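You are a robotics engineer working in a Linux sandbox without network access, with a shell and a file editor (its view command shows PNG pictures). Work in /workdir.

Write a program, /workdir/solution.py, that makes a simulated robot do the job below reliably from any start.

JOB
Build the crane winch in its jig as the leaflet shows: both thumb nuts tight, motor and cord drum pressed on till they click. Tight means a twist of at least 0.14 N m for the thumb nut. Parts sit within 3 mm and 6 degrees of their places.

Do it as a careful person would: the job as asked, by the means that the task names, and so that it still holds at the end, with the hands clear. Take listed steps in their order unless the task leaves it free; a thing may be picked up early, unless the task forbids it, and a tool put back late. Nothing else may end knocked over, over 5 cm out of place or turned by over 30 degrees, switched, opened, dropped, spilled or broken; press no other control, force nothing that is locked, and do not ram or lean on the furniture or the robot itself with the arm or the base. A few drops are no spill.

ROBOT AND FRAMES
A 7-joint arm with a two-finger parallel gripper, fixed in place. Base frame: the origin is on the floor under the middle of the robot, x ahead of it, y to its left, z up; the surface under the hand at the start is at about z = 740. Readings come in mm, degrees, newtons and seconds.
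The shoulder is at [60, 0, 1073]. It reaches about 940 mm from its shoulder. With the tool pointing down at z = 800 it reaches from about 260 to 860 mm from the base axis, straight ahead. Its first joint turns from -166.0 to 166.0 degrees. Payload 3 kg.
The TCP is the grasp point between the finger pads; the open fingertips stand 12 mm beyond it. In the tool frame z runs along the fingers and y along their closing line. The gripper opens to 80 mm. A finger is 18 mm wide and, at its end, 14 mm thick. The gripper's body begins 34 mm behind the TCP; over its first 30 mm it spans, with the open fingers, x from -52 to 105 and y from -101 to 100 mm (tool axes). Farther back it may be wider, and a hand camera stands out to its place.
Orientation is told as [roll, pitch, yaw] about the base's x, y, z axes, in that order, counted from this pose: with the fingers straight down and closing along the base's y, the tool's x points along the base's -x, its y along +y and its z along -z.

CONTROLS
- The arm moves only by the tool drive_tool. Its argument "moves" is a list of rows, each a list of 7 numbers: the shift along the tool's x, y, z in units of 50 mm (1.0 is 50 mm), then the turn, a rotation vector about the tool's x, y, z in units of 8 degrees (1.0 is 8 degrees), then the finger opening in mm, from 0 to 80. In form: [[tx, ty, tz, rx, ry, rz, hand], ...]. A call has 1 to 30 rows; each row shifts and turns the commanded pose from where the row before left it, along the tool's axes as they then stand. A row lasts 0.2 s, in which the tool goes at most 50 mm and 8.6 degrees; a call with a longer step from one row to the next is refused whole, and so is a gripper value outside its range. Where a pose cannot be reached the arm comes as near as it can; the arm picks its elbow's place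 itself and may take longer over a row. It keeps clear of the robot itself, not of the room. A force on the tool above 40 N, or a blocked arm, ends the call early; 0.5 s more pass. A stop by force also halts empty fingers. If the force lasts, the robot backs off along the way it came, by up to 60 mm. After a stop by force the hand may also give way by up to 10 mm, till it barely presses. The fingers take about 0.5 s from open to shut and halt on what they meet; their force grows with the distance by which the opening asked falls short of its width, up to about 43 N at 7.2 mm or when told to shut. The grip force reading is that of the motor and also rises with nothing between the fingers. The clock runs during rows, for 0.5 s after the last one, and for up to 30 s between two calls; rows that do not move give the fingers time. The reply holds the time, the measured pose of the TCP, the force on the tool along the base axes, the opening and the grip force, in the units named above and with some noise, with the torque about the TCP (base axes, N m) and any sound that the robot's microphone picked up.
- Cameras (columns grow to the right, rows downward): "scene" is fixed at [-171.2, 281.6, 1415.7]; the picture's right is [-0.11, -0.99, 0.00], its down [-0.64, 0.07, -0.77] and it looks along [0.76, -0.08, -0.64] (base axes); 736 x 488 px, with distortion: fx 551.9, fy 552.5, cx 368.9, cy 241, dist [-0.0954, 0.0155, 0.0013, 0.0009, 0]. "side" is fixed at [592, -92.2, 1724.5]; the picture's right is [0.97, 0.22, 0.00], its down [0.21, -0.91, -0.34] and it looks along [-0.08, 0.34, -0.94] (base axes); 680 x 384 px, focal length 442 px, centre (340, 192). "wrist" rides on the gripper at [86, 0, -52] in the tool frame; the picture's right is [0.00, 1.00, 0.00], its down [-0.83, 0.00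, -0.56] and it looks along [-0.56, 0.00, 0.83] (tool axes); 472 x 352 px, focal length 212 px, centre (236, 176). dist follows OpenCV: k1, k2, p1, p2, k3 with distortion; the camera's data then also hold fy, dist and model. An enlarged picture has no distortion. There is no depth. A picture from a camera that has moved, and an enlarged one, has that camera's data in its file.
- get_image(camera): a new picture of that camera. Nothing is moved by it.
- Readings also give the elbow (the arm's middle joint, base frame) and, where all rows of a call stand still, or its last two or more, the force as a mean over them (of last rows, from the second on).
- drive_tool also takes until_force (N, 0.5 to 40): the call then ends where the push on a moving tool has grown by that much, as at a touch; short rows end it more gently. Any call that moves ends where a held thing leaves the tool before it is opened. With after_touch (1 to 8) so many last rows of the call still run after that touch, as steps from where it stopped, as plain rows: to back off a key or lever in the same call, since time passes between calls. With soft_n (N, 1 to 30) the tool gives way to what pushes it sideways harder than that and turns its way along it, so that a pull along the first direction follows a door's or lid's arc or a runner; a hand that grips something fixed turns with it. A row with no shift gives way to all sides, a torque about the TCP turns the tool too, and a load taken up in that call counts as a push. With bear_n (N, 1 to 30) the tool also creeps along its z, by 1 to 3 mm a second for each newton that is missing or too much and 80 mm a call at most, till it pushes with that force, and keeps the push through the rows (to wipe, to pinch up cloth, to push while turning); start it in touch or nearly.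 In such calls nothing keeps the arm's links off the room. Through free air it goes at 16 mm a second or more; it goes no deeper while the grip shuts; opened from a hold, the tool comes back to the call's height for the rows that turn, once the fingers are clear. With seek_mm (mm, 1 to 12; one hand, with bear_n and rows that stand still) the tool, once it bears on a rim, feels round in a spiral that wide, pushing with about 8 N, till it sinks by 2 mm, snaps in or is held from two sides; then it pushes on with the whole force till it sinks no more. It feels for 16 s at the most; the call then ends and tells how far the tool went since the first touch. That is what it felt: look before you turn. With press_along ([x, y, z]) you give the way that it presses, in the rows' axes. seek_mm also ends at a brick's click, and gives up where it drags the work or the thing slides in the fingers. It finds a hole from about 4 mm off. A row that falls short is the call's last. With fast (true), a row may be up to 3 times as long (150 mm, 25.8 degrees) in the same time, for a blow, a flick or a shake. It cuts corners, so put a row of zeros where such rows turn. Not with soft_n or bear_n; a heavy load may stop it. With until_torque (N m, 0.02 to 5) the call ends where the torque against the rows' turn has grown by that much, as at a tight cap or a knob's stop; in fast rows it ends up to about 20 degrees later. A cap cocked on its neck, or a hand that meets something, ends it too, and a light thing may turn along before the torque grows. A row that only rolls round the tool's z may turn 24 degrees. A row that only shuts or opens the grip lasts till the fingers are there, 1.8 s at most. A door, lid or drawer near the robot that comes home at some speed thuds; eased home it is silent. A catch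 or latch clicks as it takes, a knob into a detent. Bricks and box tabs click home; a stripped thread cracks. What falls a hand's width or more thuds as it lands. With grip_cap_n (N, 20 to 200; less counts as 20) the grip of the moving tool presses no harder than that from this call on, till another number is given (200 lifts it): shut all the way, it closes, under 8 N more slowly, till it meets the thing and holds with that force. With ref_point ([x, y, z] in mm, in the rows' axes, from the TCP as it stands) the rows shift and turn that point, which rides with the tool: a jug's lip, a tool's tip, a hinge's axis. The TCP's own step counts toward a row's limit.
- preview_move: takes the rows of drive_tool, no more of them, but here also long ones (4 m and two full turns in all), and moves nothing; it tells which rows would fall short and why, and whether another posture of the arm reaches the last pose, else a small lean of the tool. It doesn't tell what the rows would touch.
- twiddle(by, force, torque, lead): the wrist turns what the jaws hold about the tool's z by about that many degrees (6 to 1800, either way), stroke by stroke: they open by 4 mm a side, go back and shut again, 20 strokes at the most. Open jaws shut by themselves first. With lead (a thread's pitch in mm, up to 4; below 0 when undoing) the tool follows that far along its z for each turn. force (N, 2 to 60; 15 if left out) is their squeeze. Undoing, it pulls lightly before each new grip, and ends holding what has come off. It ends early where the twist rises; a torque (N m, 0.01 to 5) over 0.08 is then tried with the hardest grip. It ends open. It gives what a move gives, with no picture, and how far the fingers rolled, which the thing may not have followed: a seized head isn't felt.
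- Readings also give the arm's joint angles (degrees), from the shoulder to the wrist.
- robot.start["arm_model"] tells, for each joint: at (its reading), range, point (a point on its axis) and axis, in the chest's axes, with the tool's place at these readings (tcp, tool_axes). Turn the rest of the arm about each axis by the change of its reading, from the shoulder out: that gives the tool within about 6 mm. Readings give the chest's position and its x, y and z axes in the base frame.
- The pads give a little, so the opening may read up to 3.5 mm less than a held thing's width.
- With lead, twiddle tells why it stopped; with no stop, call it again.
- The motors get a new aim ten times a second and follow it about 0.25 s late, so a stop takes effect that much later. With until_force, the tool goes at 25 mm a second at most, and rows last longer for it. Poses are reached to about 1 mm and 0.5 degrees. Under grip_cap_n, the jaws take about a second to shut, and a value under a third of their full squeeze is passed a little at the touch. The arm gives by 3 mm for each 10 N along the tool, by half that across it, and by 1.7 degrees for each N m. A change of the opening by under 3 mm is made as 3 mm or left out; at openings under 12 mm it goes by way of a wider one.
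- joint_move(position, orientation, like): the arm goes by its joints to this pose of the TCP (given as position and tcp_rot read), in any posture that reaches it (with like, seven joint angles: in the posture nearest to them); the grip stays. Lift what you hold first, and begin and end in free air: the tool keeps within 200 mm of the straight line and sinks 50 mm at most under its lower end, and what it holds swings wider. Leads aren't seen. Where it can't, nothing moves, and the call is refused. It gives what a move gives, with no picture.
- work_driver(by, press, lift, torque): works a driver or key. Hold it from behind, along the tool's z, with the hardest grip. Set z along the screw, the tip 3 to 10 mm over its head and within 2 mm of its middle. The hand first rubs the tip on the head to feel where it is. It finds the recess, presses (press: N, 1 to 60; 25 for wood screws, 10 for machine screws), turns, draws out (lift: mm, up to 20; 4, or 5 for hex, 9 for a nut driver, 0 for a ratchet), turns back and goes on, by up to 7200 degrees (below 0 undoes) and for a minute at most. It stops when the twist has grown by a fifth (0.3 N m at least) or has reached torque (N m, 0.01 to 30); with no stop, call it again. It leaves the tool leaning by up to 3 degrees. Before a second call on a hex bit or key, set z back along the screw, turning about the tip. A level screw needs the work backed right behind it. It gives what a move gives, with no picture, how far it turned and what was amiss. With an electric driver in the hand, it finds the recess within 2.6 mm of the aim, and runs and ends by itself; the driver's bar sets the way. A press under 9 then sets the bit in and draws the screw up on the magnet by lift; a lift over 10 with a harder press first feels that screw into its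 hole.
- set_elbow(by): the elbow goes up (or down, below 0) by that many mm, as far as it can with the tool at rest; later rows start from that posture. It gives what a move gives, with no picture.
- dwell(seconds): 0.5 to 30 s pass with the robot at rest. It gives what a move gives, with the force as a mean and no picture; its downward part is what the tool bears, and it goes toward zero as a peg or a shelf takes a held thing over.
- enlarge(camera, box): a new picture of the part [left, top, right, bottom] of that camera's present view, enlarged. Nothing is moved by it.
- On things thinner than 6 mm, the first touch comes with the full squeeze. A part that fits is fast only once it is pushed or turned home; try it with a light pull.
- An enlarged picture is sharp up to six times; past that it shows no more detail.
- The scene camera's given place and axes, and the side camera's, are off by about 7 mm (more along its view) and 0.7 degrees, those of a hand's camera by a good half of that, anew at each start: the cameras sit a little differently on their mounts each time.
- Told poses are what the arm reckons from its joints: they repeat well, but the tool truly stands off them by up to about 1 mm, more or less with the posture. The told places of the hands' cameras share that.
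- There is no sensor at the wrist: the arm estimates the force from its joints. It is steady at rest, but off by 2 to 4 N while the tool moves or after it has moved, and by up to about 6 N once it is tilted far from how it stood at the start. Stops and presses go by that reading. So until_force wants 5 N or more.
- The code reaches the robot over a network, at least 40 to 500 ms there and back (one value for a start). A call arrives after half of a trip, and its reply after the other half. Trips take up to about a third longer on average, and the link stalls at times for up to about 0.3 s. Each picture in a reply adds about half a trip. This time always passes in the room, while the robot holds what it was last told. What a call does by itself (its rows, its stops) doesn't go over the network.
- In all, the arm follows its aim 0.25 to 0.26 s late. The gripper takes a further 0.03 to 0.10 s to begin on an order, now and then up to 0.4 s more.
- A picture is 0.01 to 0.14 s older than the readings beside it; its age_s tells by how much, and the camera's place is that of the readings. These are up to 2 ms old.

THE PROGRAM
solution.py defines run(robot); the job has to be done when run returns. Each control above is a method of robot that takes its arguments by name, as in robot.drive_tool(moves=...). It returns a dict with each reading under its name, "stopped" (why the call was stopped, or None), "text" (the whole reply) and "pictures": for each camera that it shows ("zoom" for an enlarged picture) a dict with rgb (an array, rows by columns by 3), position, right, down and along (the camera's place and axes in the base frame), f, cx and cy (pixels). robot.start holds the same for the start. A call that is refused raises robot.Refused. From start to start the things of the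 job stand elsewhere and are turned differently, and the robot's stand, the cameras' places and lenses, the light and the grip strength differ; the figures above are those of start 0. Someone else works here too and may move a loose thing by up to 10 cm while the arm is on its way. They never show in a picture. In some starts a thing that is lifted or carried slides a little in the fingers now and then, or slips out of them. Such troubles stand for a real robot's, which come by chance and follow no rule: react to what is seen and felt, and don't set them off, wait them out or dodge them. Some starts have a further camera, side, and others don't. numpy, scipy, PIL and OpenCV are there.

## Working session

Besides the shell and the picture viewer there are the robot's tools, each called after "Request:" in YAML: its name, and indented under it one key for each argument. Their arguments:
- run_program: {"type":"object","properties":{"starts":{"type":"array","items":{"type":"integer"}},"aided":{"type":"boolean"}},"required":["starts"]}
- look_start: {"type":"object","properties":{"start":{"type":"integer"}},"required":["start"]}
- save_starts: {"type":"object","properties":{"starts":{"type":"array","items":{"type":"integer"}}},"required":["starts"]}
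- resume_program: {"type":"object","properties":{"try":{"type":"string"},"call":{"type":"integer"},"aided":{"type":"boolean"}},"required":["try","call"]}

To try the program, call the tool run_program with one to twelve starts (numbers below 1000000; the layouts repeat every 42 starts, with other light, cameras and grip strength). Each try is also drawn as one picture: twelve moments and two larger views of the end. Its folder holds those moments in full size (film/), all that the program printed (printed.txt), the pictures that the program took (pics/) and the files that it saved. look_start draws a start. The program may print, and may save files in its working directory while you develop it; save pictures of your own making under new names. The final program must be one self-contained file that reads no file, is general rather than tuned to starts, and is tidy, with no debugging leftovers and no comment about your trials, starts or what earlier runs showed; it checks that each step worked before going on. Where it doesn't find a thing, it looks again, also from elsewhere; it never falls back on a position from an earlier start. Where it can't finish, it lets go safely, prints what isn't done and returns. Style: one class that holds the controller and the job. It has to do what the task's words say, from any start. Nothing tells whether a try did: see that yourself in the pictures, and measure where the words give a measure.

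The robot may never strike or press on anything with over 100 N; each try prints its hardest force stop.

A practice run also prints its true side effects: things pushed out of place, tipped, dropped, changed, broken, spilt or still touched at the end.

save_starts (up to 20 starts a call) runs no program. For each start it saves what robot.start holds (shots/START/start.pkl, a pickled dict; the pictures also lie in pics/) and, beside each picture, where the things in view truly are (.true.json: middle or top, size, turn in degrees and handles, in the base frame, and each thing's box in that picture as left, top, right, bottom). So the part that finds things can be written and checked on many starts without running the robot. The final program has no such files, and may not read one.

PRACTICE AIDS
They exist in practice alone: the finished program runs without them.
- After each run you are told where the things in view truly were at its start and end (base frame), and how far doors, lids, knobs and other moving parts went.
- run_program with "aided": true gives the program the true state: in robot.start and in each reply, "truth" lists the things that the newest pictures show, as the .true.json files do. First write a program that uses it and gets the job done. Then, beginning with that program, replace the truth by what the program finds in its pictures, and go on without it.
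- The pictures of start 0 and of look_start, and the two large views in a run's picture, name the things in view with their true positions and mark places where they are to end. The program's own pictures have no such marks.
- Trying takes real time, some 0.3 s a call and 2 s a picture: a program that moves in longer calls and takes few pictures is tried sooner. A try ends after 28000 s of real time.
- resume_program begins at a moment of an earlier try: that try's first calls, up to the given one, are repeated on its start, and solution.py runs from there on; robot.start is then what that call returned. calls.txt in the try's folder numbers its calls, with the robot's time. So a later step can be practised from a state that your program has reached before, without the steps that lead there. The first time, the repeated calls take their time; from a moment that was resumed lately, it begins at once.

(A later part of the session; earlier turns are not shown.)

```bash
cd /workdir && cat src/e_survey.py
```

```text
    # ------------------------------------------------------------------ finding things

    def overview(self, x, y=-215, yaw=90):
        """A wide picture from high over the near side of the mat."""
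        view = self.floor @ frame(x, y, 270, yaw) @ lean(8)
        while self.strain(view) > 1 and y < -100:
            y += 20
            view = self.floor @ frame(x, y, 270, yaw) @ lean(8)
        self.travel(view)
        return self.picture()

    def find_jig(self):
        """Finds the mat in the scene picture, then the jig on it; the jig gives the floor's frame."""
        scene = self.develop(self.robot.start["pictures"]["scene"])._replace(width=None)
        rows, columns = np.nonzero(self.mat_in(self.chart(scene, self.labels(scene), self.floor, 10, 300)))
        middle = frame(10 * columns.mean() - 1500, 10 * rows.mean() - 1500) if len(rows) else frame(600)
        for aside in (0, 25, -25, 50, -50, 80, -80):
            heading = self.azimuth(middle) + aside
            self.floor = frame(*SHOULDER[:2], TABLE, heading) @ frame(570, yaw=-90)
            picture = self.overview(0, -190)
            for _, pose in self.spots("jig", picture):
                if abs(wrap(yaw_of(pose) - yaw_of(self.floor))) > 90:
                    pose = pose @ frame(yaw=180)
                motion, support = self.fit([(SHAPES["jig"], pose)], [picture], (6, 6, 0, 0, 0, 3), pose)
                if support > 0.5:
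                    self.floor = self.pose["jig"] = motion @ pose
                    return
        raise RuntimeError("the jig was not found")

    def find_leaflet(self, pictures):
        """Finds the line at which the leaflet stands on the mat, and notes its leaning face."""
        charts = [self.chart(picture, self.labels(picture), self.floor) for picture in pictures]
        mat = np.any([self.mat_in(chart) for chart in charts], axis=0)
        paper = np.any([chart == list(COLOURS).index("grey") for chart in charts], axis=0) & ~mat
        rows, columns = np.nonzero(mat[:-3] & paper[3:])
        x, y = 2.0 * columns - 500, 2.0 * rows - 497
        lines = product(np.linspace(-0.4, 0.4, 81), range(70, 290, 2))
        slope, start = max(lines, key=lambda line: (np.abs(y - line[0] * x - line[1]) < 3).sum())
        x = np.arange(-400, 400, 10)
        behind = np.clip((slope * x + start + 520) / 2, 0, 499).astype(int)
        x = x[~cv2.erode(np.uint8(mat), np.ones((5, 9)))[behind, (x + 500) // 2].astype(bool)]
        face = [(a, slope * a + start + z * LEAFLET_SLOPE, z) for a in x for z in range(0, 280, 10)]
        self.leaflet = apply(self.floor, np.reshape(face, (-1, 3)))

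    def take_stock(self, pictures):
        """Notes the rough places of the loose things that the pictures show, and returns their names."""
        seen = []
        for name in LOOKS:
            if name in ("jig", self.held, *self.built):
                continue
            blanked = [n for n in self.pose if n in ("jig", "tray", *self.on_tray, *self.built) and name != "tray"]
            spots = sorted((s for p in pictures for s in self.spots(name, p, blanked)), key=lambda s: -s[0])
            if name == NUTS[1] and NUTS[0] in seen:
                spots = [s for s in spots if norm(s[1][:2, 3] - self.pose[NUTS[0]][:2, 3]) > 18]
            if spots and spots[0][0] > 1.4:
                self.note(name, spots[0][1])
                seen.append(name)
        return seen

    def note(self, name, pose):
        if name == "tray" and abs(wrap(yaw_of(pose) - yaw_of(self.floor))) > 90:
            pose = pose @ frame(yaw=180)
        self.pose[name] = pose
        if name == "tray":
            self.pose.update({part: pose @ TRAY_SLOTS[part] for part in self.on_tray})

    def calibrate(self):
        """Feels the jig's height, then works out from views of it how the camera sits on its mount."""
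        self.opening = 20
        self.travel(self.floor @ frame(0, 0, 45, 90))
        self.drive(self.floor @ frame(0, 0, 28, 90), step=6)
        if not self.touch(self.floor @ frame(0, 0, 12, 90), step=1):
            raise RuntimeError("the jig was not felt where it was seen")
        level = self.hand[2, 3] - 22
        self.opening = 80
        self.drive(raised(self.aim, 40), rest=0)
        sights = []
        for yaw, pitch in ((0, 15), (45, 0), (90, 10), (135, 0), (180, 15)):
            self.travel(self.floor @ frame(yaw=yaw) @ frame(10 + 2 * pitch, 0, 115) @ lean(pitch))
            picture = self.picture(self.points_of("jig"))
            motion, support = self.fit([(SHAPES["jig"], self.floor)], [picture], (6, 6, 5, 0.6, 0.6, 1), self.floor)
            if support > 0.5:
                sights.append((picture.camera, motion @ self.floor))
        if len(sights) < 3:
            raise RuntimeError("the jig could not be measured")
        marks = np.array(list(product((-80, 80), (-80, 80), (10,))))

        def misses(v):
            jig = frame(v[6], v[7], level, v[8])
            gaps = [apply(camera @ twist(v) @ inv(camera) @ seen, marks) - apply(jig, marks) for camera, seen in sights]
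            return np.r_[np.ravel(gaps), v[:3] / 10, v[3:6]]

        v = least_squares(misses, np.r_[np.zeros(6), self.floor[:2, 3], yaw_of(self.floor)], loss="soft_l1").x
        self.mount_error = twist(v)
        self.floor = self.pose["jig"] = frame(v[6], v[7], level, v[8])

    def survey(self):
        self.find_jig()
        pictures = [self.overview(x) for x in (-170, 190)]
        self.find_leaflet(pictures)
        self.calibrate()
        self.find_leaflet(pictures)
        self.take_stock(pictures)

    def search(self, name):
        """Looks for a thing by its colour, first about its noted place. Tells whether it was seen."""
        wanted = "tray" if name in self.on_tray else name
        views = [(-170, -215), (190, -215), (0, -215), (-280, -120), (280, -120), (0, -330)]
        if wanted in self.pose:
            views.insert(0, apply(inv(self.floor), self.pose[wanted][:3, 3])[:2] - (0, 110))
        self.opening = 80
        return any(wanted in self.take_stock([self.overview(x, min(y, -100))]) for x, y in views)

    # ------------------------------------------------------------------ finding a part in any attitude

    def look_at(self, points, pitch, shunned=()):
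        """A picture of the points, with about that pitch and with a yaw well away from the shunned ones."""
        self.unwind()
        options = []
        for yaw, leaning in product(range(0, 360, 20), (0, 15, 30, 40)):
            hand = frame(*points.mean(0), yaw) @ lean(leaning) @ frame(*-apply(MOUNT, (0, 0, 250)))
            alike = sum(max(100 - abs(wrap(yaw - other)), 0) / 10 for other in shunned)
            options.append((abs(leaning - pitch) / 8 + alike, hand, 80))
        cost, *choice = self.cheapest(options, 25)
        if cost < 100:
            self.opening = 80
            self.travel(choice[0])
        return self.picture(points)

    @staticmethod
    def shrunk(picture, point, grain):
        """The picture with so many pixels to the mm at that point; teeth and ribs melt into plain rims."""
        k = min(grain * norm(picture.camera[:3, 3] - point) / picture.f, 1)
        image = cv2.resize(cv2.GaussianBlur(picture.image, (0, 0), 0.7 / k), None, fx=k, fy=k)
        return picture._replace(f=picture.f * k, centre=(picture.centre + 0.5) * k - 0.5, image=image)

    def clues(self, name, picture):
        """Maps of what speaks for a lost part: the edges that no known thing explains, and its colour."""
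        maps = np.array(self.edge_maps(picture.image))
        uv, normal, _, _ = self.edges(picture, self.scenery(self.pose, shapes=TOOTHLESS), [], np.eye(4))
        for at, along, way in zip(uv, normal[:, ::-1] * (3, -3), octant(normal)):
            for k in (way - 1, way, way + 1):
                cv2.line(maps[k % 8], np.int32(np.rint(at + along)), np.int32(np.rint(at - along)), 0.15, 2)
        colour = np.float32(self.labels(picture) == list(COLOURS).index(PAINT.get(name, "grey")))
        return [cv2.GaussianBlur(m, (0, 0), 1.2) - 0.25 for m in maps] + [0.3 * (colour - cv2.blur(colour, (70, 70)))]

    def streaks(self, picture):
        """The map of what speaks for a lost shaft: the thin pale streaks that no known thing explains."""
        rise = cv2.morphologyEx(picture.image[..., 2], cv2.MORPH_TOPHAT, np.ones((8, 8)))
        known = self.scenery(self.pose, ["case"], TOOTHLESS)
        for at in self.edges(picture, known, self.scenery(["case"]), np.eye(4))[0]:
            cv2.circle(rise, np.int32(np.rint(at)), 3, 9, -1)
        for x in STUDS:
            ends = self.project(picture, apply(self.pose["case"], [(x, 0, 33), (x, 0, 46)]))
            cv2.line(rise, *np.int32(np.rint(ends)), 9, 11)
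        return [0.87 * rise ** 2 / (rise ** 2 + 300)]

    def probes(self, name, picture, pose, others):
        """Where a part at this pose bears on the maps: the map, the pixel from the part's middle, and the weight."""
        middle = self.project(picture, apply(pose, [MIDDLES[name]]))
        if name not in SHAFTS:
            uv, normal, _, _ = self.edges(picture, [(TOOTHLESS[name], pose)], others, pose)
            uv, count = uv - middle, len(uv)
            return np.r_[octant(normal), [8] * count], np.r_[uv, 0.7 * uv], np.ones(2 * count) / (count + 15)
        half, eye = MIDDLES[name][2], picture.camera[:3, 3]
        along = np.r_[np.arange(1 - half, half), np.outer((-1, 1), np.arange(2, 14) + half).ravel()]
        points = apply(raised(pose, 1), np.outer(along + half, (0, 0, 1)))
        for shape, at in others:
            seen = ~hidden(shape, apply(inv(at), eye), apply(inv(at), points), -0.3)
            along, points = along[seen], points[seen]
        inside = np.abs(along) < half
        return 0 * along, self.project(picture, points) - middle, np.where(inside, 1, -half / 16) / (inside.sum() + 8)

    def match(self, name, views, poses, shifts, others=()):
        """Moves each pose by the shift that suits the clues best. Returns (score, pose), the best first."""
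        found = []
        for pose in poses:
            places = apply(pose, MIDDLES[name]) + shifts
            sunk = shifts[:, 2] + apply(pose, CLOUDS[name])[:, 2].min() < self.floor[2, 3] - 3
            scores = 0.0075 * pose[2, 2] * (name not in REVERSIBLE) - 1.0 * sunk
            for picture, maps in views:
                layer, uv, weight = self.probes(name, picture, pose, others)
                at = np.rint(np.clip(self.project(picture, places), 0, picture.image.shape[1::-1]) + 200).astype(int)
                pixels, back = np.unique(at @ (1, maps.shape[2]), return_inverse=True)
                probes = (np.c_[layer, np.rint(uv[:, ::-1])] @ maps.strides // maps.itemsize).astype(int)
                scores += (maps.take(pixels[:, None] + probes, mode="clip") @ weight)[back] / len(views)
            found.append((scores.max(), frame(*shifts[scores.argmax()]) @ pose))
        twins = [apply(self.pose[other], MIDDLES[name]) for other in self.pose if SHAPES[other] == SHAPES[name]]
        taken = np.vstack([self.leaflet, *twins])[:, :2]
        free = [f for f in found if norm(taken - apply(f[1], MIDDLES[name])[:2], axis=1).min(initial=99) > 7]
        return sorted(free, key=lambda f: -f[0]) or [(-1.0, poses[0])]

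    def recognise(self, name, pictures, point, reach, height):
        """Tries a part in all attitudes in a block about the point; where it has a height, refines the best."""
        grain, centred = 0.75 if name in PLATES else 1.5, frame(*-MIDDLES[name])
        views = [(p, np.pad(self.streaks(p) if name in SHAFTS else self.clues(name, p), ((0,), (200,), (200,))))
                 for p in (self.shrunk(picture, point, grain) for picture in pictures)]
        found = self.match(name, views, [frame(*point) @ attitude @ centred for attitude in attitudes(name)],
                           grid(reach, height, 2 / grain))
        others = self.scenery(self.near(point), shapes=TOOTHLESS)
        for count, tries, angle in ((20, 0, 0), (8, 12, 4), (4, 12, 2)) if height else ():
            turns = [np.zeros(3), *self.random.normal(0, angle * grain, (tries, 3))]
            poses = [pose @ inv(centred) @ twist([0, 0, 0, *turn]) @ centred
                     for _, pose in found[:count] for turn in turns]
            found = self.match(name, views, poses, grid(4 - angle / 2, 6 - angle, 1 / grain), others)
        return found

    def standing(self, name, pictures, point):
        """A standing shaft mirrors what is round it and makes no streak, so it is sought by its edges."""
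        seat, slot = self.seat(name), self.pose["tray"] @ TRAY_SLOTS[name]
        for pose, slack in ((seat, 1), (raised(seat, 8.6), 2), (slot, 1), (frame(*point[:2], self.floor[2, 3]), 4)):
            if norm(pose[:2, 3] - point[:2]) < 30 and (slack < 4 or not self.solid([pose[:3, 3] + (0, 0, 3)])):
                motion, support = self.fit([(SHAPES[name], pose)], pictures, (slack, slack, 0.7, 1.5, 1.5, 0), pose,
                                           self.scenery(self.near(point)))
                if support > 0.48:
                    yield support, motion @ pose

    def bedded(self, middle):
        """The middle of a lying shaft, set on the surface that is just under it."""
        for point in middle - np.outer(np.arange(-1, 4, 0.2), (0, 0, 1)):
            if point[2] < self.floor[2, 3] or self.solid([point]):
                return point + (0, 0, 2.1)
        return middle

    def dot_seen(self, picture, motor):
        """Above zero where the motor's red dot is seen in its place, below zero where it is missing there."""
        dot = apply(motor, [MOTOR_DOT])
        ray = picture.camera[:3, 3] - dot[0]
        dot_colour, bare_colour = (np.log(cv2.getRectSubPix(picture.image, (5, 5), tuple(uv)).mean((0, 1)) + 4)
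                                   for uv in self.project(picture, np.r_[dot, dot - 8 * motor[:3, 2]]))
        return max(-motor[:3, 1] @ ray / norm(ray) - 0.15, 0) * ((dot_colour - bare_colour) @ (1, -1, 0) - 0.25)

    def inspect(self, name, point, again=2):
        """Views a spot from three sides, anew if the part lies aside. Returns how clearly it is seen, and its pose."""
        size, points = np.ptp(CLOUDS[name], axis=0).max(), self.obstacles()
        around = points[norm(points[:, :2] - point[:2], axis=1) < 35, 2]
        height = min(around.max(initial=self.floor[2, 3]) - self.floor[2, 3] + min(size, 40), 84) / 2
        point = np.r_[point[:2], self.floor[2, 3] + height]
        pictures, yaws = [], []
        for _ in range(3):
            pictures.append(self.look_at(point + grid(1, 1, 1) * (size / 2 + 10, size / 2 + 10, height), 0, yaws))
            yaws.append(yaw_of(self.hand))
        score, pose = self.recognise(name, pictures, point, 16, height)[0]
        if name in SHAFTS:
            score, pose = max([(score, pose), *self.standing(name, pictures, point)], key=lambda found: found[0])
        else:
            pictures = [self.shrunk(picture, point, 2.2) for picture in pictures]
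            motion, support = self.fit([(TOOTHLESS[name], pose)], pictures, np.repeat((0.7, 90 / size), 3),
                                       pose @ frame(*MIDDLES[name]), self.scenery(self.near(point)))
            score, pose = score + support / 2, motion @ pose
        middle = apply(pose, MIDDLES[name])
        if again and score > 0.4 and norm((middle - point)[:2]) > 12:
            return self.inspect(name, middle, again - 1)
        if name == "motor":
            pose = max(pose, pose @ frame(yaw=180), key=lambda motor: sum(self.dot_seen(p, motor) for p in pictures))
        tilt, heading = tilt_of(pose), frame(yaw=np.degrees(np.arctan2(pose[1, 2], pose[0, 2])))
        spin = frame(yaw=yaw_of(inv(heading @ lean(tilt)) @ pose) * (name in KEYED))
        if name in REVERSIBLE and tilt > 90:
            tilt, heading = 180 - tilt, heading @ frame(yaw=180)
        if abs(wrap(4 * tilt)) / 4 < max((280 if name in SHAFTS else 150) / size, 1.5):
            tilt = 90 * round(tilt / 90)
        if name in SHAFTS and tilt == 90:
            middle = self.bedded(middle)
        return score, frame(*middle) @ heading @ lean(tilt) @ spin @ frame(*-MIDDLES[name])

    def comb(self, name):
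        """Combs the mat for a part that may lie in any attitude, beginning where it was last."""
        self.astray.add(name)
        self.on_tray = [part for part in self.on_tray if part != name]
        last = apply(self.pose.pop(name, self.floor), MIDDLES[name])
        cells = [apply(self.floor, (x, y, 15)) for x in range(-325, 326, 130) for y in (-200, -70, 60, 170)]
        cells = [np.r_[last[:2], cells[0][2]], *sorted(cells, key=lambda cell: norm(cell - last))]
        reach = 60 + 0.4 * np.ptp(CLOUDS[name], axis=0).max()
        least = 0.05 if name in PLATES else 0.45 if name in SHAFTS else 0.17
        best, inspected = self.inspect(name, last), [last]
        for count, (pitch, cell) in enumerate(product((30, 15), cells)):
            if best[0] > max(0.54 - 0.02 * count, 0.44) or (best[0] > 0.44 and norm(best[1][:2, 3] - last[:2]) < 5):
                break
            picture = self.look_at(cell + grid(reach, 0, reach), pitch, [yaw_of(self.hand)] * (pitch < 30))
            guesses, allowed = self.recognise(name, [picture], cell, 68, 0), len(inspected) + 2
            for score, pose in guesses[:40]:
                point = apply(pose, MIDDLES[name])
                fresh = all(norm((point - other)[:2]) > 12 for other in inspected)
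                likely = score > least and norm((point - SHOULDER)[:2]) > 200
                if fresh and likely and best[0] < 0.54 and len(inspected) < allowed:
                    best = max(best, self.inspect(name, point), key=lambda found: found[0])
                    inspected.append(point)
        if best[0] < (0.44 if name in SHAFTS else 0.36):
            raise LookupError(f"the {name} was not found")
        self.pose[name] = best[1]
        if name != "case" and self.entered(name, best[1]):
            self.pose[name] = raised(self.seat(name), best[1][2, 3] - self.seat(name)[2, 3])
```

```bash
cd /workdir && cat src/f_handle.py
```

```text
    # ------------------------------------------------------------------ choosing a grip

    def seat(self, name):
        return self.pose["jig" if name == "case" else "case"] @ SEATS[name][0]

    def cheapest(self, options, comfort, name=None):
        """Of the options (cost, hand, opening, ...) the one that costs least with strain and crowding added."""
        wrist = self.wrist(self.hand)
        options = [(cost + self.strain(hand) + self.strain(raised(hand, 40)) / 2 + abs(self.wrist(hand) - wrist) / 300,
                    hand, *more) for cost, hand, *more in options]
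        best, points = (np.inf,), self.obstacles(name)
        for cost, hand, opening, *more in sorted(options, key=lambda option: option[0]):
            if cost >= best[0]:
                break
            gap = self.clearance(hand, opening, points)
            cost += (max(comfort - gap, 0) / 4) ** 2 + 100 * max(min(comfort / 3, 1.5) - gap, 0)
            if cost < best[0] and not self.blocked(hand, opening, name):
                best = (cost, hand, opening, *more)
        return best

    def choose_seating(self, name, in_hand, width):
        """The cost and the part's pose for the best way to seat a part that is held so."""
        seat, options = self.seat(name), []
        if tilt_of(in_hand) < (70 if name in SLENDER else 42):
            for yaw in (0,) if name in KEYED else ANY_YAW:
                pose = seat if name in KEYED else seat @ frame(yaw=yaw + yaw_of(in_hand))
                options.append((0.5 * np.cos(np.radians(yaw)) ** 2, pose @ inv(in_hand), width + 6, pose))
        best = self.cheapest(options, 5, name)
        return best[0], best[-1]

    @staticmethod
    def righting(name, in_hand, flat=False):
        """The pitched hand that sets a held part on a table at the origin, as upright or flat as there is room for."""
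        load, slant = apply(in_hand, CLOUDS[name]), np.degrees(np.arctan2(-in_hand[0, 2], in_hand[2, 2]))
        for pitch in np.linspace(np.clip(slant - flat * np.copysign(90, slant), -45, 66), 0, 30):
            lowest = apply(lean(pitch), np.r_[load, [(-9, 0, -12), (9, 0, -12)]])[:, 2].min()
            if apply(lean(pitch), CORNERS)[:, 2].min() > lowest + 3:
                break
        return frame(*-apply(lean(pitch), load).mean(0)[:2], -lowest) @ lean(pitch)

    def upright_grips(self, name):
        """Grips for a part that stands upright, as (cost, the part's pose, the hand's pose, width)."""
        for grip in GRIPS[name]:
            for yaw, pitch in product(grip.yaws, (0, 10, -10, 20, 30, 40)):
                hold = frame(grip.x, 0, grip.z + 9 * abs(np.sin(np.radians(pitch))), yaw) @ lean(pitch) @ frame(z=12)
                cost = grip.cost + 1.5 * bool(pitch) + (pitch / 20) ** 2
                yield cost, self.pose[name], self.pose[name] @ hold, grip.width

    @staticmethod
    def reaching(depth, pitch):
        """The pitched hand whose pads take the origin and reach so far below it."""
        slope = np.sin(np.radians(pitch))
        return frame(z=9 * abs(slope) * (1 - abs(slope)) - depth) @ lean(pitch) @ frame(-9 * slope, 0, 12)

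    def tumbled_grips(self, name):
        """The same as upright_grips, for a part in any attitude."""
        ends = [self.pose[name]] + [self.pose[name] @ frame(*2 * MIDDLES[name]) @ lean(180)] * (name in REVERSIBLE)
        for pose, grip in product(ends, TUMBLED_GRIPS[name]):
            for point in (pose @ frame(grip.x, 0, grip.z, yaw) for yaw in grip.yaws):
                slant, roll = np.degrees(np.arctan2(point[2, 0], point[2, 2])), abs(point[2, 1])
                pitches = {*PITCH_RANGE, -12, 0, 15, 30, np.clip(-slant, *PITCH_RANGE)} if roll < 0.35 else ()
                for pitch, depth in product(pitches, (12, 8, 5.5, 3, 1.7)):
                    hand = point @ lean(slant) @ self.reaching(depth, pitch)
                    if not self.blocked(hand, grip.width + 5, name, 5):
                        cost = 16 + grip.cost - depth / 2 + 20 * roll + (pitch / 30) ** 2 + ((pitch + slant) / 40) ** 2
                        yield cost, pose, hand, grip.width

    def choose_grip(self, name):
        """The hand's pose, its opening and the width held, for the best grip on a resting part."""
        kinds = [(self.upright_grips, 0, (16, 9))] * int(tilt_of(self.pose[name]) < 1)
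        for grips, lift, plays in kinds + [(self.tumbled_grips, 2.5, (12, 5))]:
            options, seatings = [], {}
            for cost, pose, hand, width in grips(name):
                in_hand = inv(hand) @ pose
                if distance(PALM, apply(in_hand, CLOUDS[name])) < 3:
                    continue
                key = (width, *np.round(in_hand[:3, 0 if name in KEYED else 2:], 1).ravel())
                if key not in seatings:
                    left = tilt_of(self.righting(name, in_hand) @ in_hand)
                    via_table = 60 + left / 2 + 20 * (left > 3 and name in SHAFTS) if lift else np.inf
                    seatings[key] = min(self.choose_seating(name, in_hand, width)[0], via_table)
                options += [(cost + seatings[key] + extra, raised(hand, lift), width + play, width, hand, pose)
                            for extra, play in enumerate(plays)]
            cost, *choice = self.cheapest(options, 10, name)
            if cost < (250 if lift else 100):
                _, opening, width, hand, self.pose[name] = choice
                return hand, opening, width
        self.fish_out(name)
        raise RuntimeError(f"the {name} lies where it cannot be gripped well")

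    def fish_out(self, name):
        """Takes hold of a part however it comes, so that it can be set down in the open."""
        middle, options = apply(self.pose[name], MIDDLES[name]), []
        for yaw, pitch, aside in product(ANY_YAW, (*PITCH_RANGE, 0, 25), np.linspace(-21, 21, 61)):
            for depth in (7, 3, 1.7):
                hand = frame(*middle, yaw_of(self.floor) + yaw) @ frame(aside) @ self.reaching(depth, pitch)
                cloud = apply(inv(hand), self.points_of(name))
                across = cloud[(np.abs(cloud[:, 0]) < 9) & (cloud[:, 2] > -12), 1]
                share = len(across) / len(cloud)
                if share < 0.25 or np.ptp(across) > 70 or distance(PALM, cloud) < 3:
                    break
                hand, opening = hand @ frame(y=(across.min() + across.max()) / 2), np.ptp(across) + 5
                if not self.blocked(hand, opening, name, opening):
                    cost = opening / 4 + abs(aside) / 2 - 2 * depth - 30 * share + (pitch / 12) ** 2
                    options.append((cost, raised(hand, 2.5), opening))
                    break
        cost, *choice = self.cheapest(options, 1.8, name)
        if cost < 70:
            hand, self.opening = choice
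            self.travel(raised(hand, 40))
            self.drive(raised(hand, 15), step=8)
            self.settle(hand[:3, 3], np.zeros(3), 0.4)
            self.touch(raised(self.aim, -17.5), force=8, step=3)
            if self.hand[2, 3] < hand[2, 3]:
                self.pinch(name)
            if 1.5 < self.width and self.opening == 0:
                self.take(name, inv(self.hand) @ self.pose[name])

    # ------------------------------------------------------------------ picking up and putting down

    def locate(self, name, slack):
        """Measures an upright thing that rests within some mm of its noted place."""
        if name in self.on_tray and slack > 2:
            group, pose = ["tray", *self.on_tray], self.pose["tray"]
            picture = self.picture(self.points_of("tray"))
            motion, support = self.fit(self.scenery(group), [picture], (slack, slack, 0.7, 0, 0, slack / 2), pose)
            if support < 0.3:
                raise RuntimeError("the tray is not where it was")
            self.note("tray", motion @ pose)
        if name in self.on_tray or name in self.astray:
            slack = 1
        pose, fits = self.pose[name], []
        picture = self.picture(self.points_of(name))
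        others = self.scenery(["tray", *self.on_tray] if name in self.on_tray else self.built, but=[name])
        for turn in (0, 180) if name in PLATES and slack > 2 else (0,):
            start = pose @ frame(yaw=turn)
            spread = (slack, slack, 0.4 if name in SHAFTS else 1, 0, 0, 2 * slack if name in KEYED else 5)
            motion, support = self.fit([(SHAPES[name], start)], [picture], spread, start, others)
            fits.append((support, motion @ start))
        support, pose = max(fits, key=lambda f: f[0])
        if support > 0.3:
            self.pose[name] = pose
        elif name not in self.astray:
            raise RuntimeError(f"the {name} is not where it was")

    def approach(self, name):
        """Brings the open hand over a part and measures it there. Returns the hand's pose and the width to hold."""
        for count in range(4):
            grasp, self.opening, width = self.choose_grip(name)
            above = raised(grasp, self.points_of(name)[:, 2].max() + 40 - grasp[2, 3])
            if count and (np.abs(untwist(inv(above) @ self.hand)) < 12).all():
                break
            self.travel(above)
            if tilt_of(self.pose[name]) > 1:
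                break
            self.locate(name, 5)
        return grasp, width

    def pick(self, name):
        """Closes the fingers on a part where it rests."""
        grasp, width = self.approach(name)
        hold = inv(self.pose[name]) @ grasp
        self.drive(raised(grasp, 20), step=15, rest=0)
        self.touch(grasp, force=10, step=5)
        if self.hand[2, 3] > grasp[2, 3] + 2.5:
            raise RuntimeError(f"the fingers met something beside the {name}")
        if tilt_of(self.pose[name]) < 1:
            self.locate(name, 1)
        self.settle((self.pose[name] @ hold)[:3, 3], np.zeros(3), 0.9)
        self.pinch(name)
        if not max(width - 4, 1.5) < self.width < width + 4:
            raise RuntimeError(f"the fingers missed the {name}")
        centring = frame(y=-(inv(self.hand) @ self.pose[name] @ hold)[1, 3])
        self.take(name, centring @ inv(self.hand) @ self.pose[name])
        if name in SHAFTS and 1 < tilt_of(self.pose[name]) % 90 < 89:
            raise RuntimeError(f"the {name} lies askew in the fingers")

    def pinch(self, name):
        """Shuts the fingers; for a lying shaft their tips first feel for what it lies on."""
        if name in SHAFTS and tilt_of(self.pose[name]) > 1:
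            self.touch(raised(self.aim, -2.2), step=0.6)
        self.set_fingers(0)

    def take(self, name, in_hand):
        self.held, self.grip_width, self.clicked = name, self.width, False
        self.taken = self.in_hand = in_hand
        self.on_tray = [part for part in self.on_tray if part != name]
        self.astray.add(name)

    def holds(self):
        return self.width > self.grip_width - 2.2

    def check_hold(self, picture):
        """Measures how the part lies in the fingers."""
        best, taken = 0.0, self.taken
        for poor, handicap, sunk, spread in HOLDS:
            if best < poor:
                pose = picture.hand @ taken @ frame(z=-sunk)
                pivot = picture.hand @ taken @ frame(*inv(taken)[:3, 3], -yaw_of(taken))
                motion, support = self.fit([(SHAPES[self.held], pose)], [picture], spread, pivot)
                if support > max(best + handicap, 0.35):
                    best, self.in_hand = support - handicap, inv(picture.hand) @ motion @ pose
                    self.taken = self.in_hand if handicap else taken

    def withdraw(self):
        """Lets go, and takes the hand up and away."""
        if self.held:
            self.pose[self.held], self.held = self.hand @ self.in_hand, None
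        if self.opening == 0:
            self.set_fingers(self.width + 9)
        self.drive(raised(self.aim, 45), step=15)

    def put_down(self):
        """Stands the held part on a free spot of the mat. If a shaft cannot be stood, lays it for a better grip."""
        points, options = self.obstacles(), []
        room = np.ptp(CLOUDS[self.held], axis=0).max() / 2 + 50
        spots = [apply(self.floor, (x, y, 0)) for x in range(-280, 281, 35) for y in range(-150, 71, 30)]
        spots.sort(key=lambda spot: max(room - norm((points - spot)[:, :2], axis=1).min(), 0)
                   + abs(norm((spot - SHOULDER)[:2]) - 520) / 15 + norm(spot - self.hand[:3, 3]) / 30)
        flat = self.held in SHAFTS and tilt_of(self.righting(self.held, self.in_hand) @ self.in_hand) > 3
        setting = raised(self.righting(self.held, self.in_hand, flat), 3)
        for (rank, spot), yaw in product(enumerate(spots[:4]), ANY_YAW):
            hand = frame(*spot, yaw) @ setting
            load = hand @ self.in_hand
            cost = rank / 3 + max(30 - distance(SHAPES[self.held], apply(inv(load), points)), 0)
            if flat:
                heading = np.degrees(np.arctan2(load[1, 2], load[0, 2]))
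                regrips = [[(0, frame(*spot, heading + error + end) @ frame(-10, 0, 20) @ lean(PITCH_RANGE[0]), 16)
                            for end in (0, 180)] for error in (-15, 15)]
                cost += sum(min(self.cheapest(ends, 20)[0], 30) for ends in regrips)
            options.append((cost, hand, self.width + 9))
        cost, *choice = self.cheapest(options, 15)
        self.drive(raised(self.aim, 25), step=8, rest=0)
        if cost < np.inf and self.travel(raised(choice[0], 25)):
            for force in (6, 9, 12):
                if self.hand[2, 3] > choice[0][2, 3] + 2:
                    self.touch(raised(choice[0], -15), force=force, step=2)
```

```bash
cd /workdir && cat src/g_seat.py src/h_job.py src/z_run.py
```

```text
    # ------------------------------------------------------------------ setting in place

    def sight(self, name):
        """Measures both the held part and what takes it."""
        base = [part for part in ("case", "bridge") if part in self.built] or ["jig"]
        mouth = raised(self.seat(name), SEATS[name][1] - 8)[:3, 3]
        wide = self.picture(self.points_of(base[0]))
        near = self.picture(np.vstack([apply(self.hand @ self.in_hand, CLOUDS[name]), mouth]))
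        self.check_hold(near)
        held = (SHAPES[name], near.hand @ self.in_hand)
        others = [held, *self.scenery(self.built, but=base)]
        # The bridge in the hand hides nearly all of the case.
        spread = np.array([0.8, 0.8, 0.6, 0.1, 0.1, 0.5]) / (3 if name == "bridge" else 1)
        motion, support = self.fit(self.scenery(base), [near, wide], spread, self.pose[base[0]], others)
        if support > 0.3:
            for part in self.built or base:
                self.pose[part] = motion @ self.pose[part]
        return near

    def axle_lean(self, name, picture):
        """How far the top of the shaft that takes this part stands aside of its foot."""
        axle = AXLES[name]
        foot, top = self.seat(axle), (0, 0, SHAPES[axle][-1].z1)
        others = [(SHAPES[name], picture.hand @ self.in_hand), *self.scenery(self.built, but=[axle])]
        motion, support = self.fit([(SHAPES[axle], foot)], [picture], (0.15, 0.15, 0, 1, 1, 0), foot, others)
        return (apply(motion @ foot, top) - apply(foot, top))[:2] * (support > 0.5)

    def gap(self, name):
        """How far the held part is above its seat."""
        return (inv(self.seat(name)) @ self.hand @ self.in_hand)[2, 3]

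    def feel_about(self):
        """Presses the held part on what stops it and feels round for the hole."""
        down = [float(v) for v in -self.hand[2, :3] * TOOL_AXES[:3]]
        self.run_rows([self.row(np.zeros(6))] * 3, self.aim, bear_n=9, seek_mm=2.5, press_along=down)
        self.aim = self.hand

    def entered(self, name, pose):
        """Tells whether a part at this pose is in its hole or on its pin."""
        off = inv(self.seat(name)) @ pose
        return (norm(apply(off, MIDDLES[name])[:2] - MIDDLES[name][:2]) < 2.5 and -4 < off[2, 3] < SEATS[name][1] - 1.3
                and tilt_of(off) < (2 if name in PLATES else 10) and (name not in KEYED or abs(yaw_of(off)) < 6))

    def lower(self, name, aside):
        """Lowers the held part by touch, first where it stands, then toward its seat. Tells whether it went in."""
        _, entry, rest = SEATS[name]
        if self.gap(name) > entry - 4:
            self.touch(raised(self.aim, entry - 5 - self.gap(name)), step=1.2)
        if self.gap(name) > entry - 2.5 and name not in NUTS:
            return False
        home = frame(*-aside, -self.gap(name) - 4) @ self.aim
        for force in (6, 9, 12):
            self.touch(raised(home, self.aim[2, 3] - home[2, 3] - 2), home, force=force, step=2.5)
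            if self.gap(name) < rest:
                break
        else:
            self.feel_about()
        # A nut that has begun to take its thread would lift the whole case with it.
        inside = self.gap(name) < (entry - 1.3 if name in NUTS else rest)
        return inside and (name not in PRESSED or self.press_home(name))

    def press_home(self, name):
        """Presses the held part down. Tells whether it has clicked."""
        for force in (15, 22, 30):
            if not self.clicked:
                self.touch(raised(self.aim, -self.gap(name) - 14), force=force, step=1.5)
        return self.clicked

    def insert(self, name):
        """Takes the held part to its seat; where it catches on a rim, lifts it and tries a little aside."""
        if self.entered(name, self.pose[name]) and self.lower(name, np.zeros(2)):
            return
        self.drive(raised(self.aim, 25), step=5)
        cost, pose = self.choose_seating(name, raised(self.in_hand, -1.5), self.grip_width)
        if cost > 100:
            raise RuntimeError(f"the {name} has to be gripped anew")
        entry, turn = SEATS[name][1], inv(self.seat(name)) @ pose

        def over(height, aside=(0, 0)):
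            return frame(*aside, height) @ self.seat(name) @ turn @ inv(self.in_hand)

        if not self.travel(over(entry + (38 if name in AXLES else 12))):
            raise RuntimeError(f"the {name} was held up on its way")
        picture = self.sight(name)
        lean_aside = self.axle_lean(name, picture) if name in AXLES and name != "bridge" else np.zeros(2)
        for peck in PECKS:
            aside = lean_aside + apply(frame(yaw=yaw_of(self.aim)), (*peck, 0))[:2]
            if self.gap(name) < entry + 2:
                self.drive(raised(self.aim, entry + 6 - self.gap(name)), step=4, rest=0)
            self.drive(over(entry + 2.5, aside), step=6)
            self.sight(name)
            if norm(untwist(inv(over(0)) @ self.aim)[3:]) > 1 or not entry + 1 < self.gap(name) < entry + 5:
                self.drive(over(entry + 7, aside), over(entry + 2.5, aside), step=3)
            self.settle((frame(*aside) @ self.seat(name))[:3, 3], self.in_hand[:3, 3], 0.25)
            if self.lower(name, aside):
                return
        raise RuntimeError(f"the {name} does not go in")

    def check_seat(self, name):
        """Makes sure by a look that a part that was let go sits in its place."""
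        pose, seat = self.pose[name], self.seat(name)
        pose[2, 3] = seat[2, 3]
        spread = (0.7, 0.7, 1.5, 0.7, 0.7, 0.7 if name in KEYED else 5)
        picture = self.picture(self.points_of(name))
        motion, support = self.fit([(SHAPES[name], pose)], [picture], spread, pose, self.scenery(self.built, [name]))
        pose = motion @ pose
        if support < 0.4 or norm(pose[:3, 3] - seat[:3, 3]) > 3 or tilt_of(pose) > 5:
            raise RuntimeError(f"the {name} is not seen in its place")
        self.pose[name] = seat if name == "bridge" else pose

    # ------------------------------------------------------------------ the thumb nuts

    def roll(self, angle, step=23):
        """Rows that turn the hand clockwise, seen from above, and then rest."""
        count = int(np.ceil(abs(angle) / step))
        return [self.row(np.array([0, 0, 0, 0, 0, -angle / count]))] * count + [self.row(np.zeros(6))]

    def run_down(self, axis, strokes):
        """Spins a nut down its stud with a light grip on its top, so that the fingers pass over the socket."""
        start = axis @ frame(z=23.5, yaw=self.wrist(axis) + STROKE / 2)
        self.opening = 28
        self.travel(raised(start, 15))
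        self.drive(start, step=5)
        self.settle(start[:3, 3], np.zeros(3), 0.6)
        for _ in range(strokes):
            start, rows = self.aim, []
            for self.opening, angle in ((16, STROKE), (28, -STROKE)):
                rows += [self.row(np.zeros(6))] + self.roll(angle)
            if not self.run_rows(rows, start) or self.width < 24:
                return

    def nip_up(self, axis):
        """Turns a nut on with the hardest grip, in short strokes beside the socket. Tells whether it is tight."""
        start = min((axis @ frame(z=19, yaw=yaw + 15) for yaw in (0, 180)), key=lambda hand: abs(self.wrist(hand)))
        self.drive(raised(start, 4.5), start, step=5)
        stops = 0
        for torque in TWISTS:
            self.drive(start)
            self.set_fingers(0)
            if self.width < 16:
                raise RuntimeError("a thumb nut is not on its stud")
            stops += not self.run_rows(self.roll(30, 5), self.aim @ frame(yaw=-30), until_torque=torque)
            self.set_fingers(28)
            if stops == 2:
                return True
        return False

    def tighten(self, name):
        """Screws down a nut that sits on its stud, till it is tight."""
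        axis = self.seat(name)
        axis[:2, 3] = self.pose[name][:2, 3]
        strokes = round((self.pose[name][2, 3] - axis[2, 3]) / PITCH * 360 / STROKE)
        for strokes in (strokes, 3, 3, 6, 6):
            self.run_down(axis, strokes)
            if self.nip_up(axis):
                self.pose[name] = axis
                return self.withdraw()
        raise RuntimeError(f"the {name} does not get tight")

    # ------------------------------------------------------------------ the job

    def free_hand(self):
        """Sets down what the fingers still hold and withdraws."""
        if self.held and self.holds():
            with suppress(RuntimeError):
                self.put_down()
        self.withdraw()

    def mount(self, name):
        """Does one step of the leaflet. After a mishap it looks for the part and goes on from where that is."""
        for mishaps in range(16):
            self.unwind()
            unsure = mishaps or name not in self.pose
            if unsure and (name in self.astray or mishaps > 2 or not self.search(name)):
                self.comb(name)
            entered = name in self.astray and self.entered(name, self.pose[name])
            if entered and name not in NUTS and self.pose[name][2, 3] < self.seat(name)[2, 3] + 1.8:
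                return
            try:
                if not (entered and name in NUTS):
                    self.pick(name)
                    self.insert(name)
                    self.withdraw()
                if name in NUTS:
                    self.tighten(name)
                return self.check_seat(name)
            except RuntimeError as mishap:
                print(f"Trying again: {mishap}.")
                self.free_hand()
        raise LookupError(f"no way was found to mount the {name}")

    def review(self):
        """Looks the finished winch over, and strikes off what has left its place."""
        self.look_at(self.points_of("case"), 0)
        for name in ("case", "bridge", *NUTS, *PRESSED):
            try:
                self.check_seat(name)
            except RuntimeError:
                self.built.remove(name)

    def build(self):
        try:
            self.survey()
            for name in SEATS:
                self.mount(name)
                self.built.append(name)
            self.review()
        except (LookupError, RuntimeError, self.robot.Refused) as trouble:
            print(f"Stopped: {trouble}.")
            self.free_hand()
        missing = [name for name in SEATS if name not in self.built]
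        print(f"Not done: {', '.join(missing)}." if missing else "The winch is built.")



def run(robot):
    WinchBuilder(robot).build()
```

```bash
cd /workdir && cat dev/ed.py dev/x.py dev/whole.py dev/quick.py dev/mk.sh dev/sum.sh && cat dev/hooks.py
```

```text
import re
def sub(f,a,b,n=1):
    s=open(f).read(); assert s.count(a)>=1,(f,a); 
    if n==1: assert s.count(a)==1,(f,a,s.count(a))
    open(f,'w').write(s.replace(a,b))
def run(robot):
    quick_nuts()
    lab_drops(robot, [SHAFTS])
    for k in list(SEATS)[4:]: del SEATS[k]
    WinchBuilder.review = lambda self: None
    make(robot).build()
def run(robot):
    make(robot).build()
def run(robot):
    quick_nuts()
    make(robot).build()
#!/bin/bash
# usage: mk.sh exp.py  -> solution.py = sources + hooks + experiment ; mk.sh final -> sources only
cd /workdir
if [ "$1" = final ]; then cat src/[a-z]_*.py > solution.py; else cat src/[a-y]_*.py dev/hooks.py $1 > solution.py; fi
python -m pyflakes solution.py 2>/dev/null | grep -v 'redefinition\|imported but' ; python -m py_compile solution.py
#!/bin/bash
# one-paragraph summary per run folder
for d in /workdir/runs/$1*/; do echo "== $(basename $d): $(tail -1 $d/calls.txt | cut -c1-14) | $(cat $d/printed.txt | cut -c1-150 | tail -1)"
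python - $d <<'PY'
import sys,re
out=[];pecks=0;cur='';last=''
for l in open(sys.argv[1]+'log.txt'):
    l=l.strip()
    if l.startswith('#'):
        last=l.split()[0]
        if "'until_force': 6.0" in l and 'n' in l: pecks+=1
        if 'seek_mm' in l: out.append(f'seek({cur}){last}')
        if 'stopped' in l and 'as much as was asked' not in l and 'until_force' not in l and 'until_torque' not in l: out.append(f'STOP{last}:'+l[l.index('stopped'):][:70])
        if 'out of reach' in l: out.append(f'reach{last}')
        m=re.search(r' g ([\d.]+)',l)
        if cur=='case' and m and float(m[1])>10 and not any(o.startswith('grip') for o in out): out.append('grip'+m[1])
    if l.startswith('>> mount'): cur=l[9:]
    if l.startswith('>> insert'): pecks=0
    if l.startswith('<< insert') and pecks>2: out.append(f'{l[3:]} x{pecks}')
    if l.startswith(('>> search','>> put_down','>> comb')): out.append(l[3:]+last)
    if l.startswith(('NIP','FOUND')): out.append(l)
    if l.startswith('PRINT Try'): out.append(l[20:]+last)
    if l.startswith('HEARD') and not(cur in('motor','drum') and 'snap' in l): out.append(l+last)
print("   ","; ".join(out).replace("stopped in row","row").replace("the held thing left the tool; the commanded pose is","LEFT")[:int(sys.argv[2]) if len(sys.argv)>2 else 900])
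PY
done


# ======================= DEV HOOKS =======================
import pickle, glob, time
np.set_printoptions(suppress=True, linewidth=200)
LOGF = open('log.txt', 'w')
NCALL = [0]
NFIT = [0]
def log(*a):
    print(*a, file=LOGF, flush=True)
def R(x, n=1): return np.round(np.asarray(x, float), n).tolist()
class Spy:
    def __init__(s, robot): s._r = robot; s.start = robot.start; s.Refused = robot.Refused; s.w = None
    def __getattr__(s, k):
        f = getattr(s._r, k)
        def g(**kw):
            NCALL[0] += 1
            r = f(**kw)
            if 'position' in r:
                o = {a: b for a, b in kw.items() if a != 'moves'}
                p = apply(inv(s.w.floor), r['position'])
                extra = {a: b for a, b in r.items() if a not in ('stopped','text','t','position','tcp_rot','force','torque','width','gripper_force','joint angles','elbow','chest position','chest axes','pictures','truth','mean force',"joints allow a turn about the tool's z of")}
                log(f"#{NCALL[0]} t{r['t']:.0f} {k[:5]} n{len(kw.get('moves', []))}", o or '', 'p', R(p, 2), R(np.array(r['tcp_rot']) - [0, 0, yaw_of(s.w.floor)]), 'F', r['force'], 'T', r['torque'][2], 'w', r['width'], 'g', r['gripper_force'], 'j3/7', r['joint angles'][2], r['joint angles'][6], (r['stopped'] or '')[:70], {a: str(b)[:60] for a, b in extra.items() if not a.startswith('stopped in')} or '')
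                if k != 'drive_tool' or kw.get('bear_n'): log('    TEXT', ' | '.join(l for l in r['text'].split('\n') if not l.startswith(('t:','position','tcp_rot','force','width','gripper','joint','elbow','chest'))))
            if r.get('heard'): log('    HEARD', r['heard'])
            if 'truth' in r and 'pictures' in r and r['pictures']:
                w = s.w; now = {}
                for t in r['truth']:
                    c = np.array(t['centre'], float)
                    if w.held and TRUE[w.held] == t['name'] and norm(c - w.hand[:3, 3]) < 45:
                        mid = (CLOUDS[w.held].min(0) + CLOUDS[w.held].max(0)) / 2
                        log('    TRUE in hand', R(apply(inv(w.hand), c)), 'tilt', t['tilt'], 'mine', R(apply(w.in_hand, mid)), 'tilt', R(tilt_of(w.hand @ w.in_hand)))
                        continue
                    old = SEEN.setdefault(t['name'], [])
                    key = np.r_[c, t['tilt'] / 3]
                    if all(norm(key - o) > 3 for o in old):
                        old.append(key)
                        if len(old) > (2 if t['name'] in ('thumb nut', 'short shaft') else 1): log('    TRUE moved', t['name'], R(apply(inv(w.floor), c)), 'yaw', R(wrap(t['yaw'] - yaw_of(w.floor))), 'tilt', t['tilt'])
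            return r
        return g
SEEN = {}
TRUE = {'case': 'winch case', 'bridge': 'bridge plate', 'left shaft': 'short shaft', 'middle shaft': 'short shaft', 'left nut': 'thumb nut', 'right nut': 'thumb nut', 'motor': 'winch motor', 'drum': 'cord drum', **{k: k for k in ('long shaft', 'red gear', 'green gear', 'white gear', 'spacer')}}
def overlay(w, pic, body, others=(), k=1.0):
    im = np.clip(pic.image, 0, 255).astype('u1')[..., ::-1].copy()
    uv, n, _, _ = w.edges(pic, body, others, np.eye(4))
    if len(uv):
        off, cl = w.nearest_edges(pic.image, uv, n, 1.5)
        for a, o, c in zip(uv, off, cl):
            cv2.circle(im, tuple(np.round(a * 16).astype(int)), 10, (255, 255, 0) if abs(o) < 1 and c > .4 else (255, 0, 255), -1, cv2.LINE_AA, 4)
    return im[::-1, ::-1].copy()
_fit = WinchBuilder.fit
def fit(self, body, pictures, spread, pivot, others=()):
    motion, support = _fit(self, body, pictures, spread, pivot, others)
    NFIT[0] += 1
    nm = '+'.join(next((k for k, v in [*SHAPES.items(), *TOOTHLESS.items()] if v is s), '?') for s, _ in body)[:40]
    P = inv(self.floor) @ motion @ body[0][1]
    log(f'   fit{NFIT[0]} {nm} q={support:.2f} d', R(untwist(inv(pivot) @ motion @ pivot), 2), 'at', R(P[:3, 3], 2), R(yaw_of(P)), 'tilt', R(tilt_of(P)))
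    cv2.imwrite(f'f{NFIT[0]:03d}.jpg', overlay(self, pictures[-1], [(s, motion @ p) for s, p in body], others))
    pickle.dump(dict(body=[([(type(x).__name__, *x) for x in s], p) for s, p in body], others=[([(type(x).__name__, *x) for x in s], p) for s, p in others],
        pictures=[tuple(p._replace(image=cv2.imencode('.png', np.clip(p.image + .5, 0, 255).astype('u1'))[1])) for p in pictures], spread=spread, pivot=pivot, mount=self.mount_error, motion=motion, floor=self.floor), open(f'f{NFIT[0]:03d}.pkl', 'wb'))
    return motion, support
WinchBuilder.fit = fit
def save(w, tag):
    pickle.dump({k: v for k, v in w.__dict__.items() if k not in ('robot', 'reply', 'survey', 'mount')}, open(f'state_{tag.replace(" ", "_")}.pkl', 'wb'))
    log(f'=== STATE {tag} after call {NCALL[0]}')
def make(robot, state=None):
    spy = Spy(robot); w = WinchBuilder(spy); spy.w = w
    if state:
        w.__dict__.update(pickle.load(open(glob.glob('/workdir/runs/' + state)[0], 'rb'))); w.read(robot.start); w.aim = w.hand
    return w

def traced(fn):
    f = getattr(WinchBuilder, fn)
    def g(self, *a, **k):
        log(f'>> {fn}', *[x for x in a if isinstance(x, str)])
        out = f(self, *a, **k)
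        log(f'<< {fn}', *[x for x in a if isinstance(x, str)], out if isinstance(out, (bool, np.bool_, float, list)) else '', f'gap {self.gap(a[0]):.1f}' if fn in ('insert', 'press_home') else '')
        if fn == 'comb': log('   FOUND', a[0], told(self, a[0], self.pose[a[0]]))
        if fn == 'mount': self.built.append(a[0]); save(self, a[0]); self.built.pop()
        if fn == 'survey': save(self, 'survey')
        return out
    setattr(WinchBuilder, fn, g)
for fn in ('survey', 'mount', 'pick', 'insert', 'press_home', 'check_seat', 'search', 'put_down', 'take_stock', 'tighten', 'comb'): traced(fn)
def packed(p): return tuple(p._replace(image=cv2.imencode('.png', np.clip(p.image + .5, 0, 255).astype('u1'))[1]))
def told(w, name, pose): return f"at {R(apply(inv(w.floor) @ pose, MIDDLES[name]))} tilt {tilt_of(pose):.1f} yaw {wrap(yaw_of(pose) - yaw_of(w.floor)):.0f}"
_recognise = WinchBuilder.recognise
def recognise(self, name, pictures, point, reach, height):
    t = time.process_time(); out = _recognise(self, name, pictures, point, reach, height)
    log(f'   REC r{NCALL[0]} {name} {"3d" if height else "scan"} {R(apply(inv(self.floor), point), 0)} score {out[0][0]:.2f}', told(self, name, out[0][1]), f'{time.process_time() - t:.1f}s')
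    pickle.dump(dict(name=name, pictures=[packed(p) for p in pictures], args=(point, reach, height), pose=dict(self.pose), floor=self.floor, mount=self.mount_error, leaflet=self.leaflet, built=list(self.built), on_tray=list(self.on_tray), out=out[:5]), open(f'r{NCALL[0]:03d}.pkl', 'wb'))
    cv2.imwrite(f'r{NCALL[0]:03d}.jpg', np.hstack([overlay(self, p, [(TOOTHLESS[name], out[0][1])]) for p in pictures]))
    return out
WinchBuilder.recognise = recognise
_choose = WinchBuilder.choose_grip
def choose_grip(self, name):
    t = time.process_time()
    if name in self.astray: save(self, f'grip{NCALL[0]}')
    out = _choose(self, name); h = out[0]
    if name in self.astray: log(f'   GRIP {name}', told(self, name, self.pose[name]), f'pitch {-np.degrees(np.arcsin(h[2, 0])):.0f} roll {np.degrees(np.arcsin(h[2, 1])):.0f} wrist {self.wrist(h):.0f} in-hand tilt {tilt_of(inv(h) @ self.pose[name]):.0f}', 'hold', R(apply(inv(self.pose[name]), h[:3, 3])), out[1:], f'{time.process_time() - t:.1f}s')
    return out
WinchBuilder.choose_grip = choose_grip
_print = print
def print(*a, **k):
    _print(*a, **k)
    if 'file' not in k: log('PRINT', *a)
_picture = WinchBuilder.picture
def picture(self, points=None):
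    p = _picture(self, points)
    if points is None:
        pickle.dump((tuple(p._replace(image=cv2.imencode('.png', np.clip(p.image + .5, 0, 255).astype('u1'))[1])), self.mount_error, self.floor, self.pose), open(f'o{NCALL[0]:03d}.pkl', 'wb'))
    return p
WinchBuilder.picture = picture
def quick_nuts():
    def tighten(self, name): return True
    WinchBuilder.tighten = tighten
    _s = WinchBuilder.check_seat
    WinchBuilder.check_seat = lambda self, name: True if name in NUTS else _s(self, name)
def finish(w):
    """the job from a saved state on"""
    w.survey = lambda: None
    _m = w.mount
    done = list(w.built)
    def mount(name):
        if name in done: w.built.remove(name); return True
        return _m(name)
    w.mount = mount
    w.build()
def lab_drops(robot, groups):
    """opens the fingers once in mid-carry for one part of each group"""
    rng = np.random.default_rng(int(robot.start['pictures']['scene']['rgb'].astype(int).sum()))
    DROP = [g[rng.integers(len(g))] for g in groups]
    log('LAB drops', DROP)
    _r = WinchBuilder.run_rows
    def run_rows(self, rows, goal, **o):
        if self.held in DROP and len(rows) > 9 and not o:
            DROP.remove(self.held); k = int(rng.integers(3, min(len(rows), 28) - 1))
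            self.read(self.robot.drive_tool(moves=rows[:k] + [r[:6] + [min(self.width + 8, 80)] for r in rows[k:k + 2]]))
            self.aim, self.grip_width = self.hand, 99
            raise RuntimeError(f'LAB dropped the {self.held} at row {k} of {len(rows)}')
        return _r(self, rows, goal, **o)
    WinchBuilder.run_rows = run_rows
_fish = WinchBuilder.fish_out
def fish_out(self, name):
    log('>> fish_out', name, told(self, name, self.pose[name])); _fish(self, name); log('<< fish_out', self.held)
WinchBuilder.fish_out = fish_out
```

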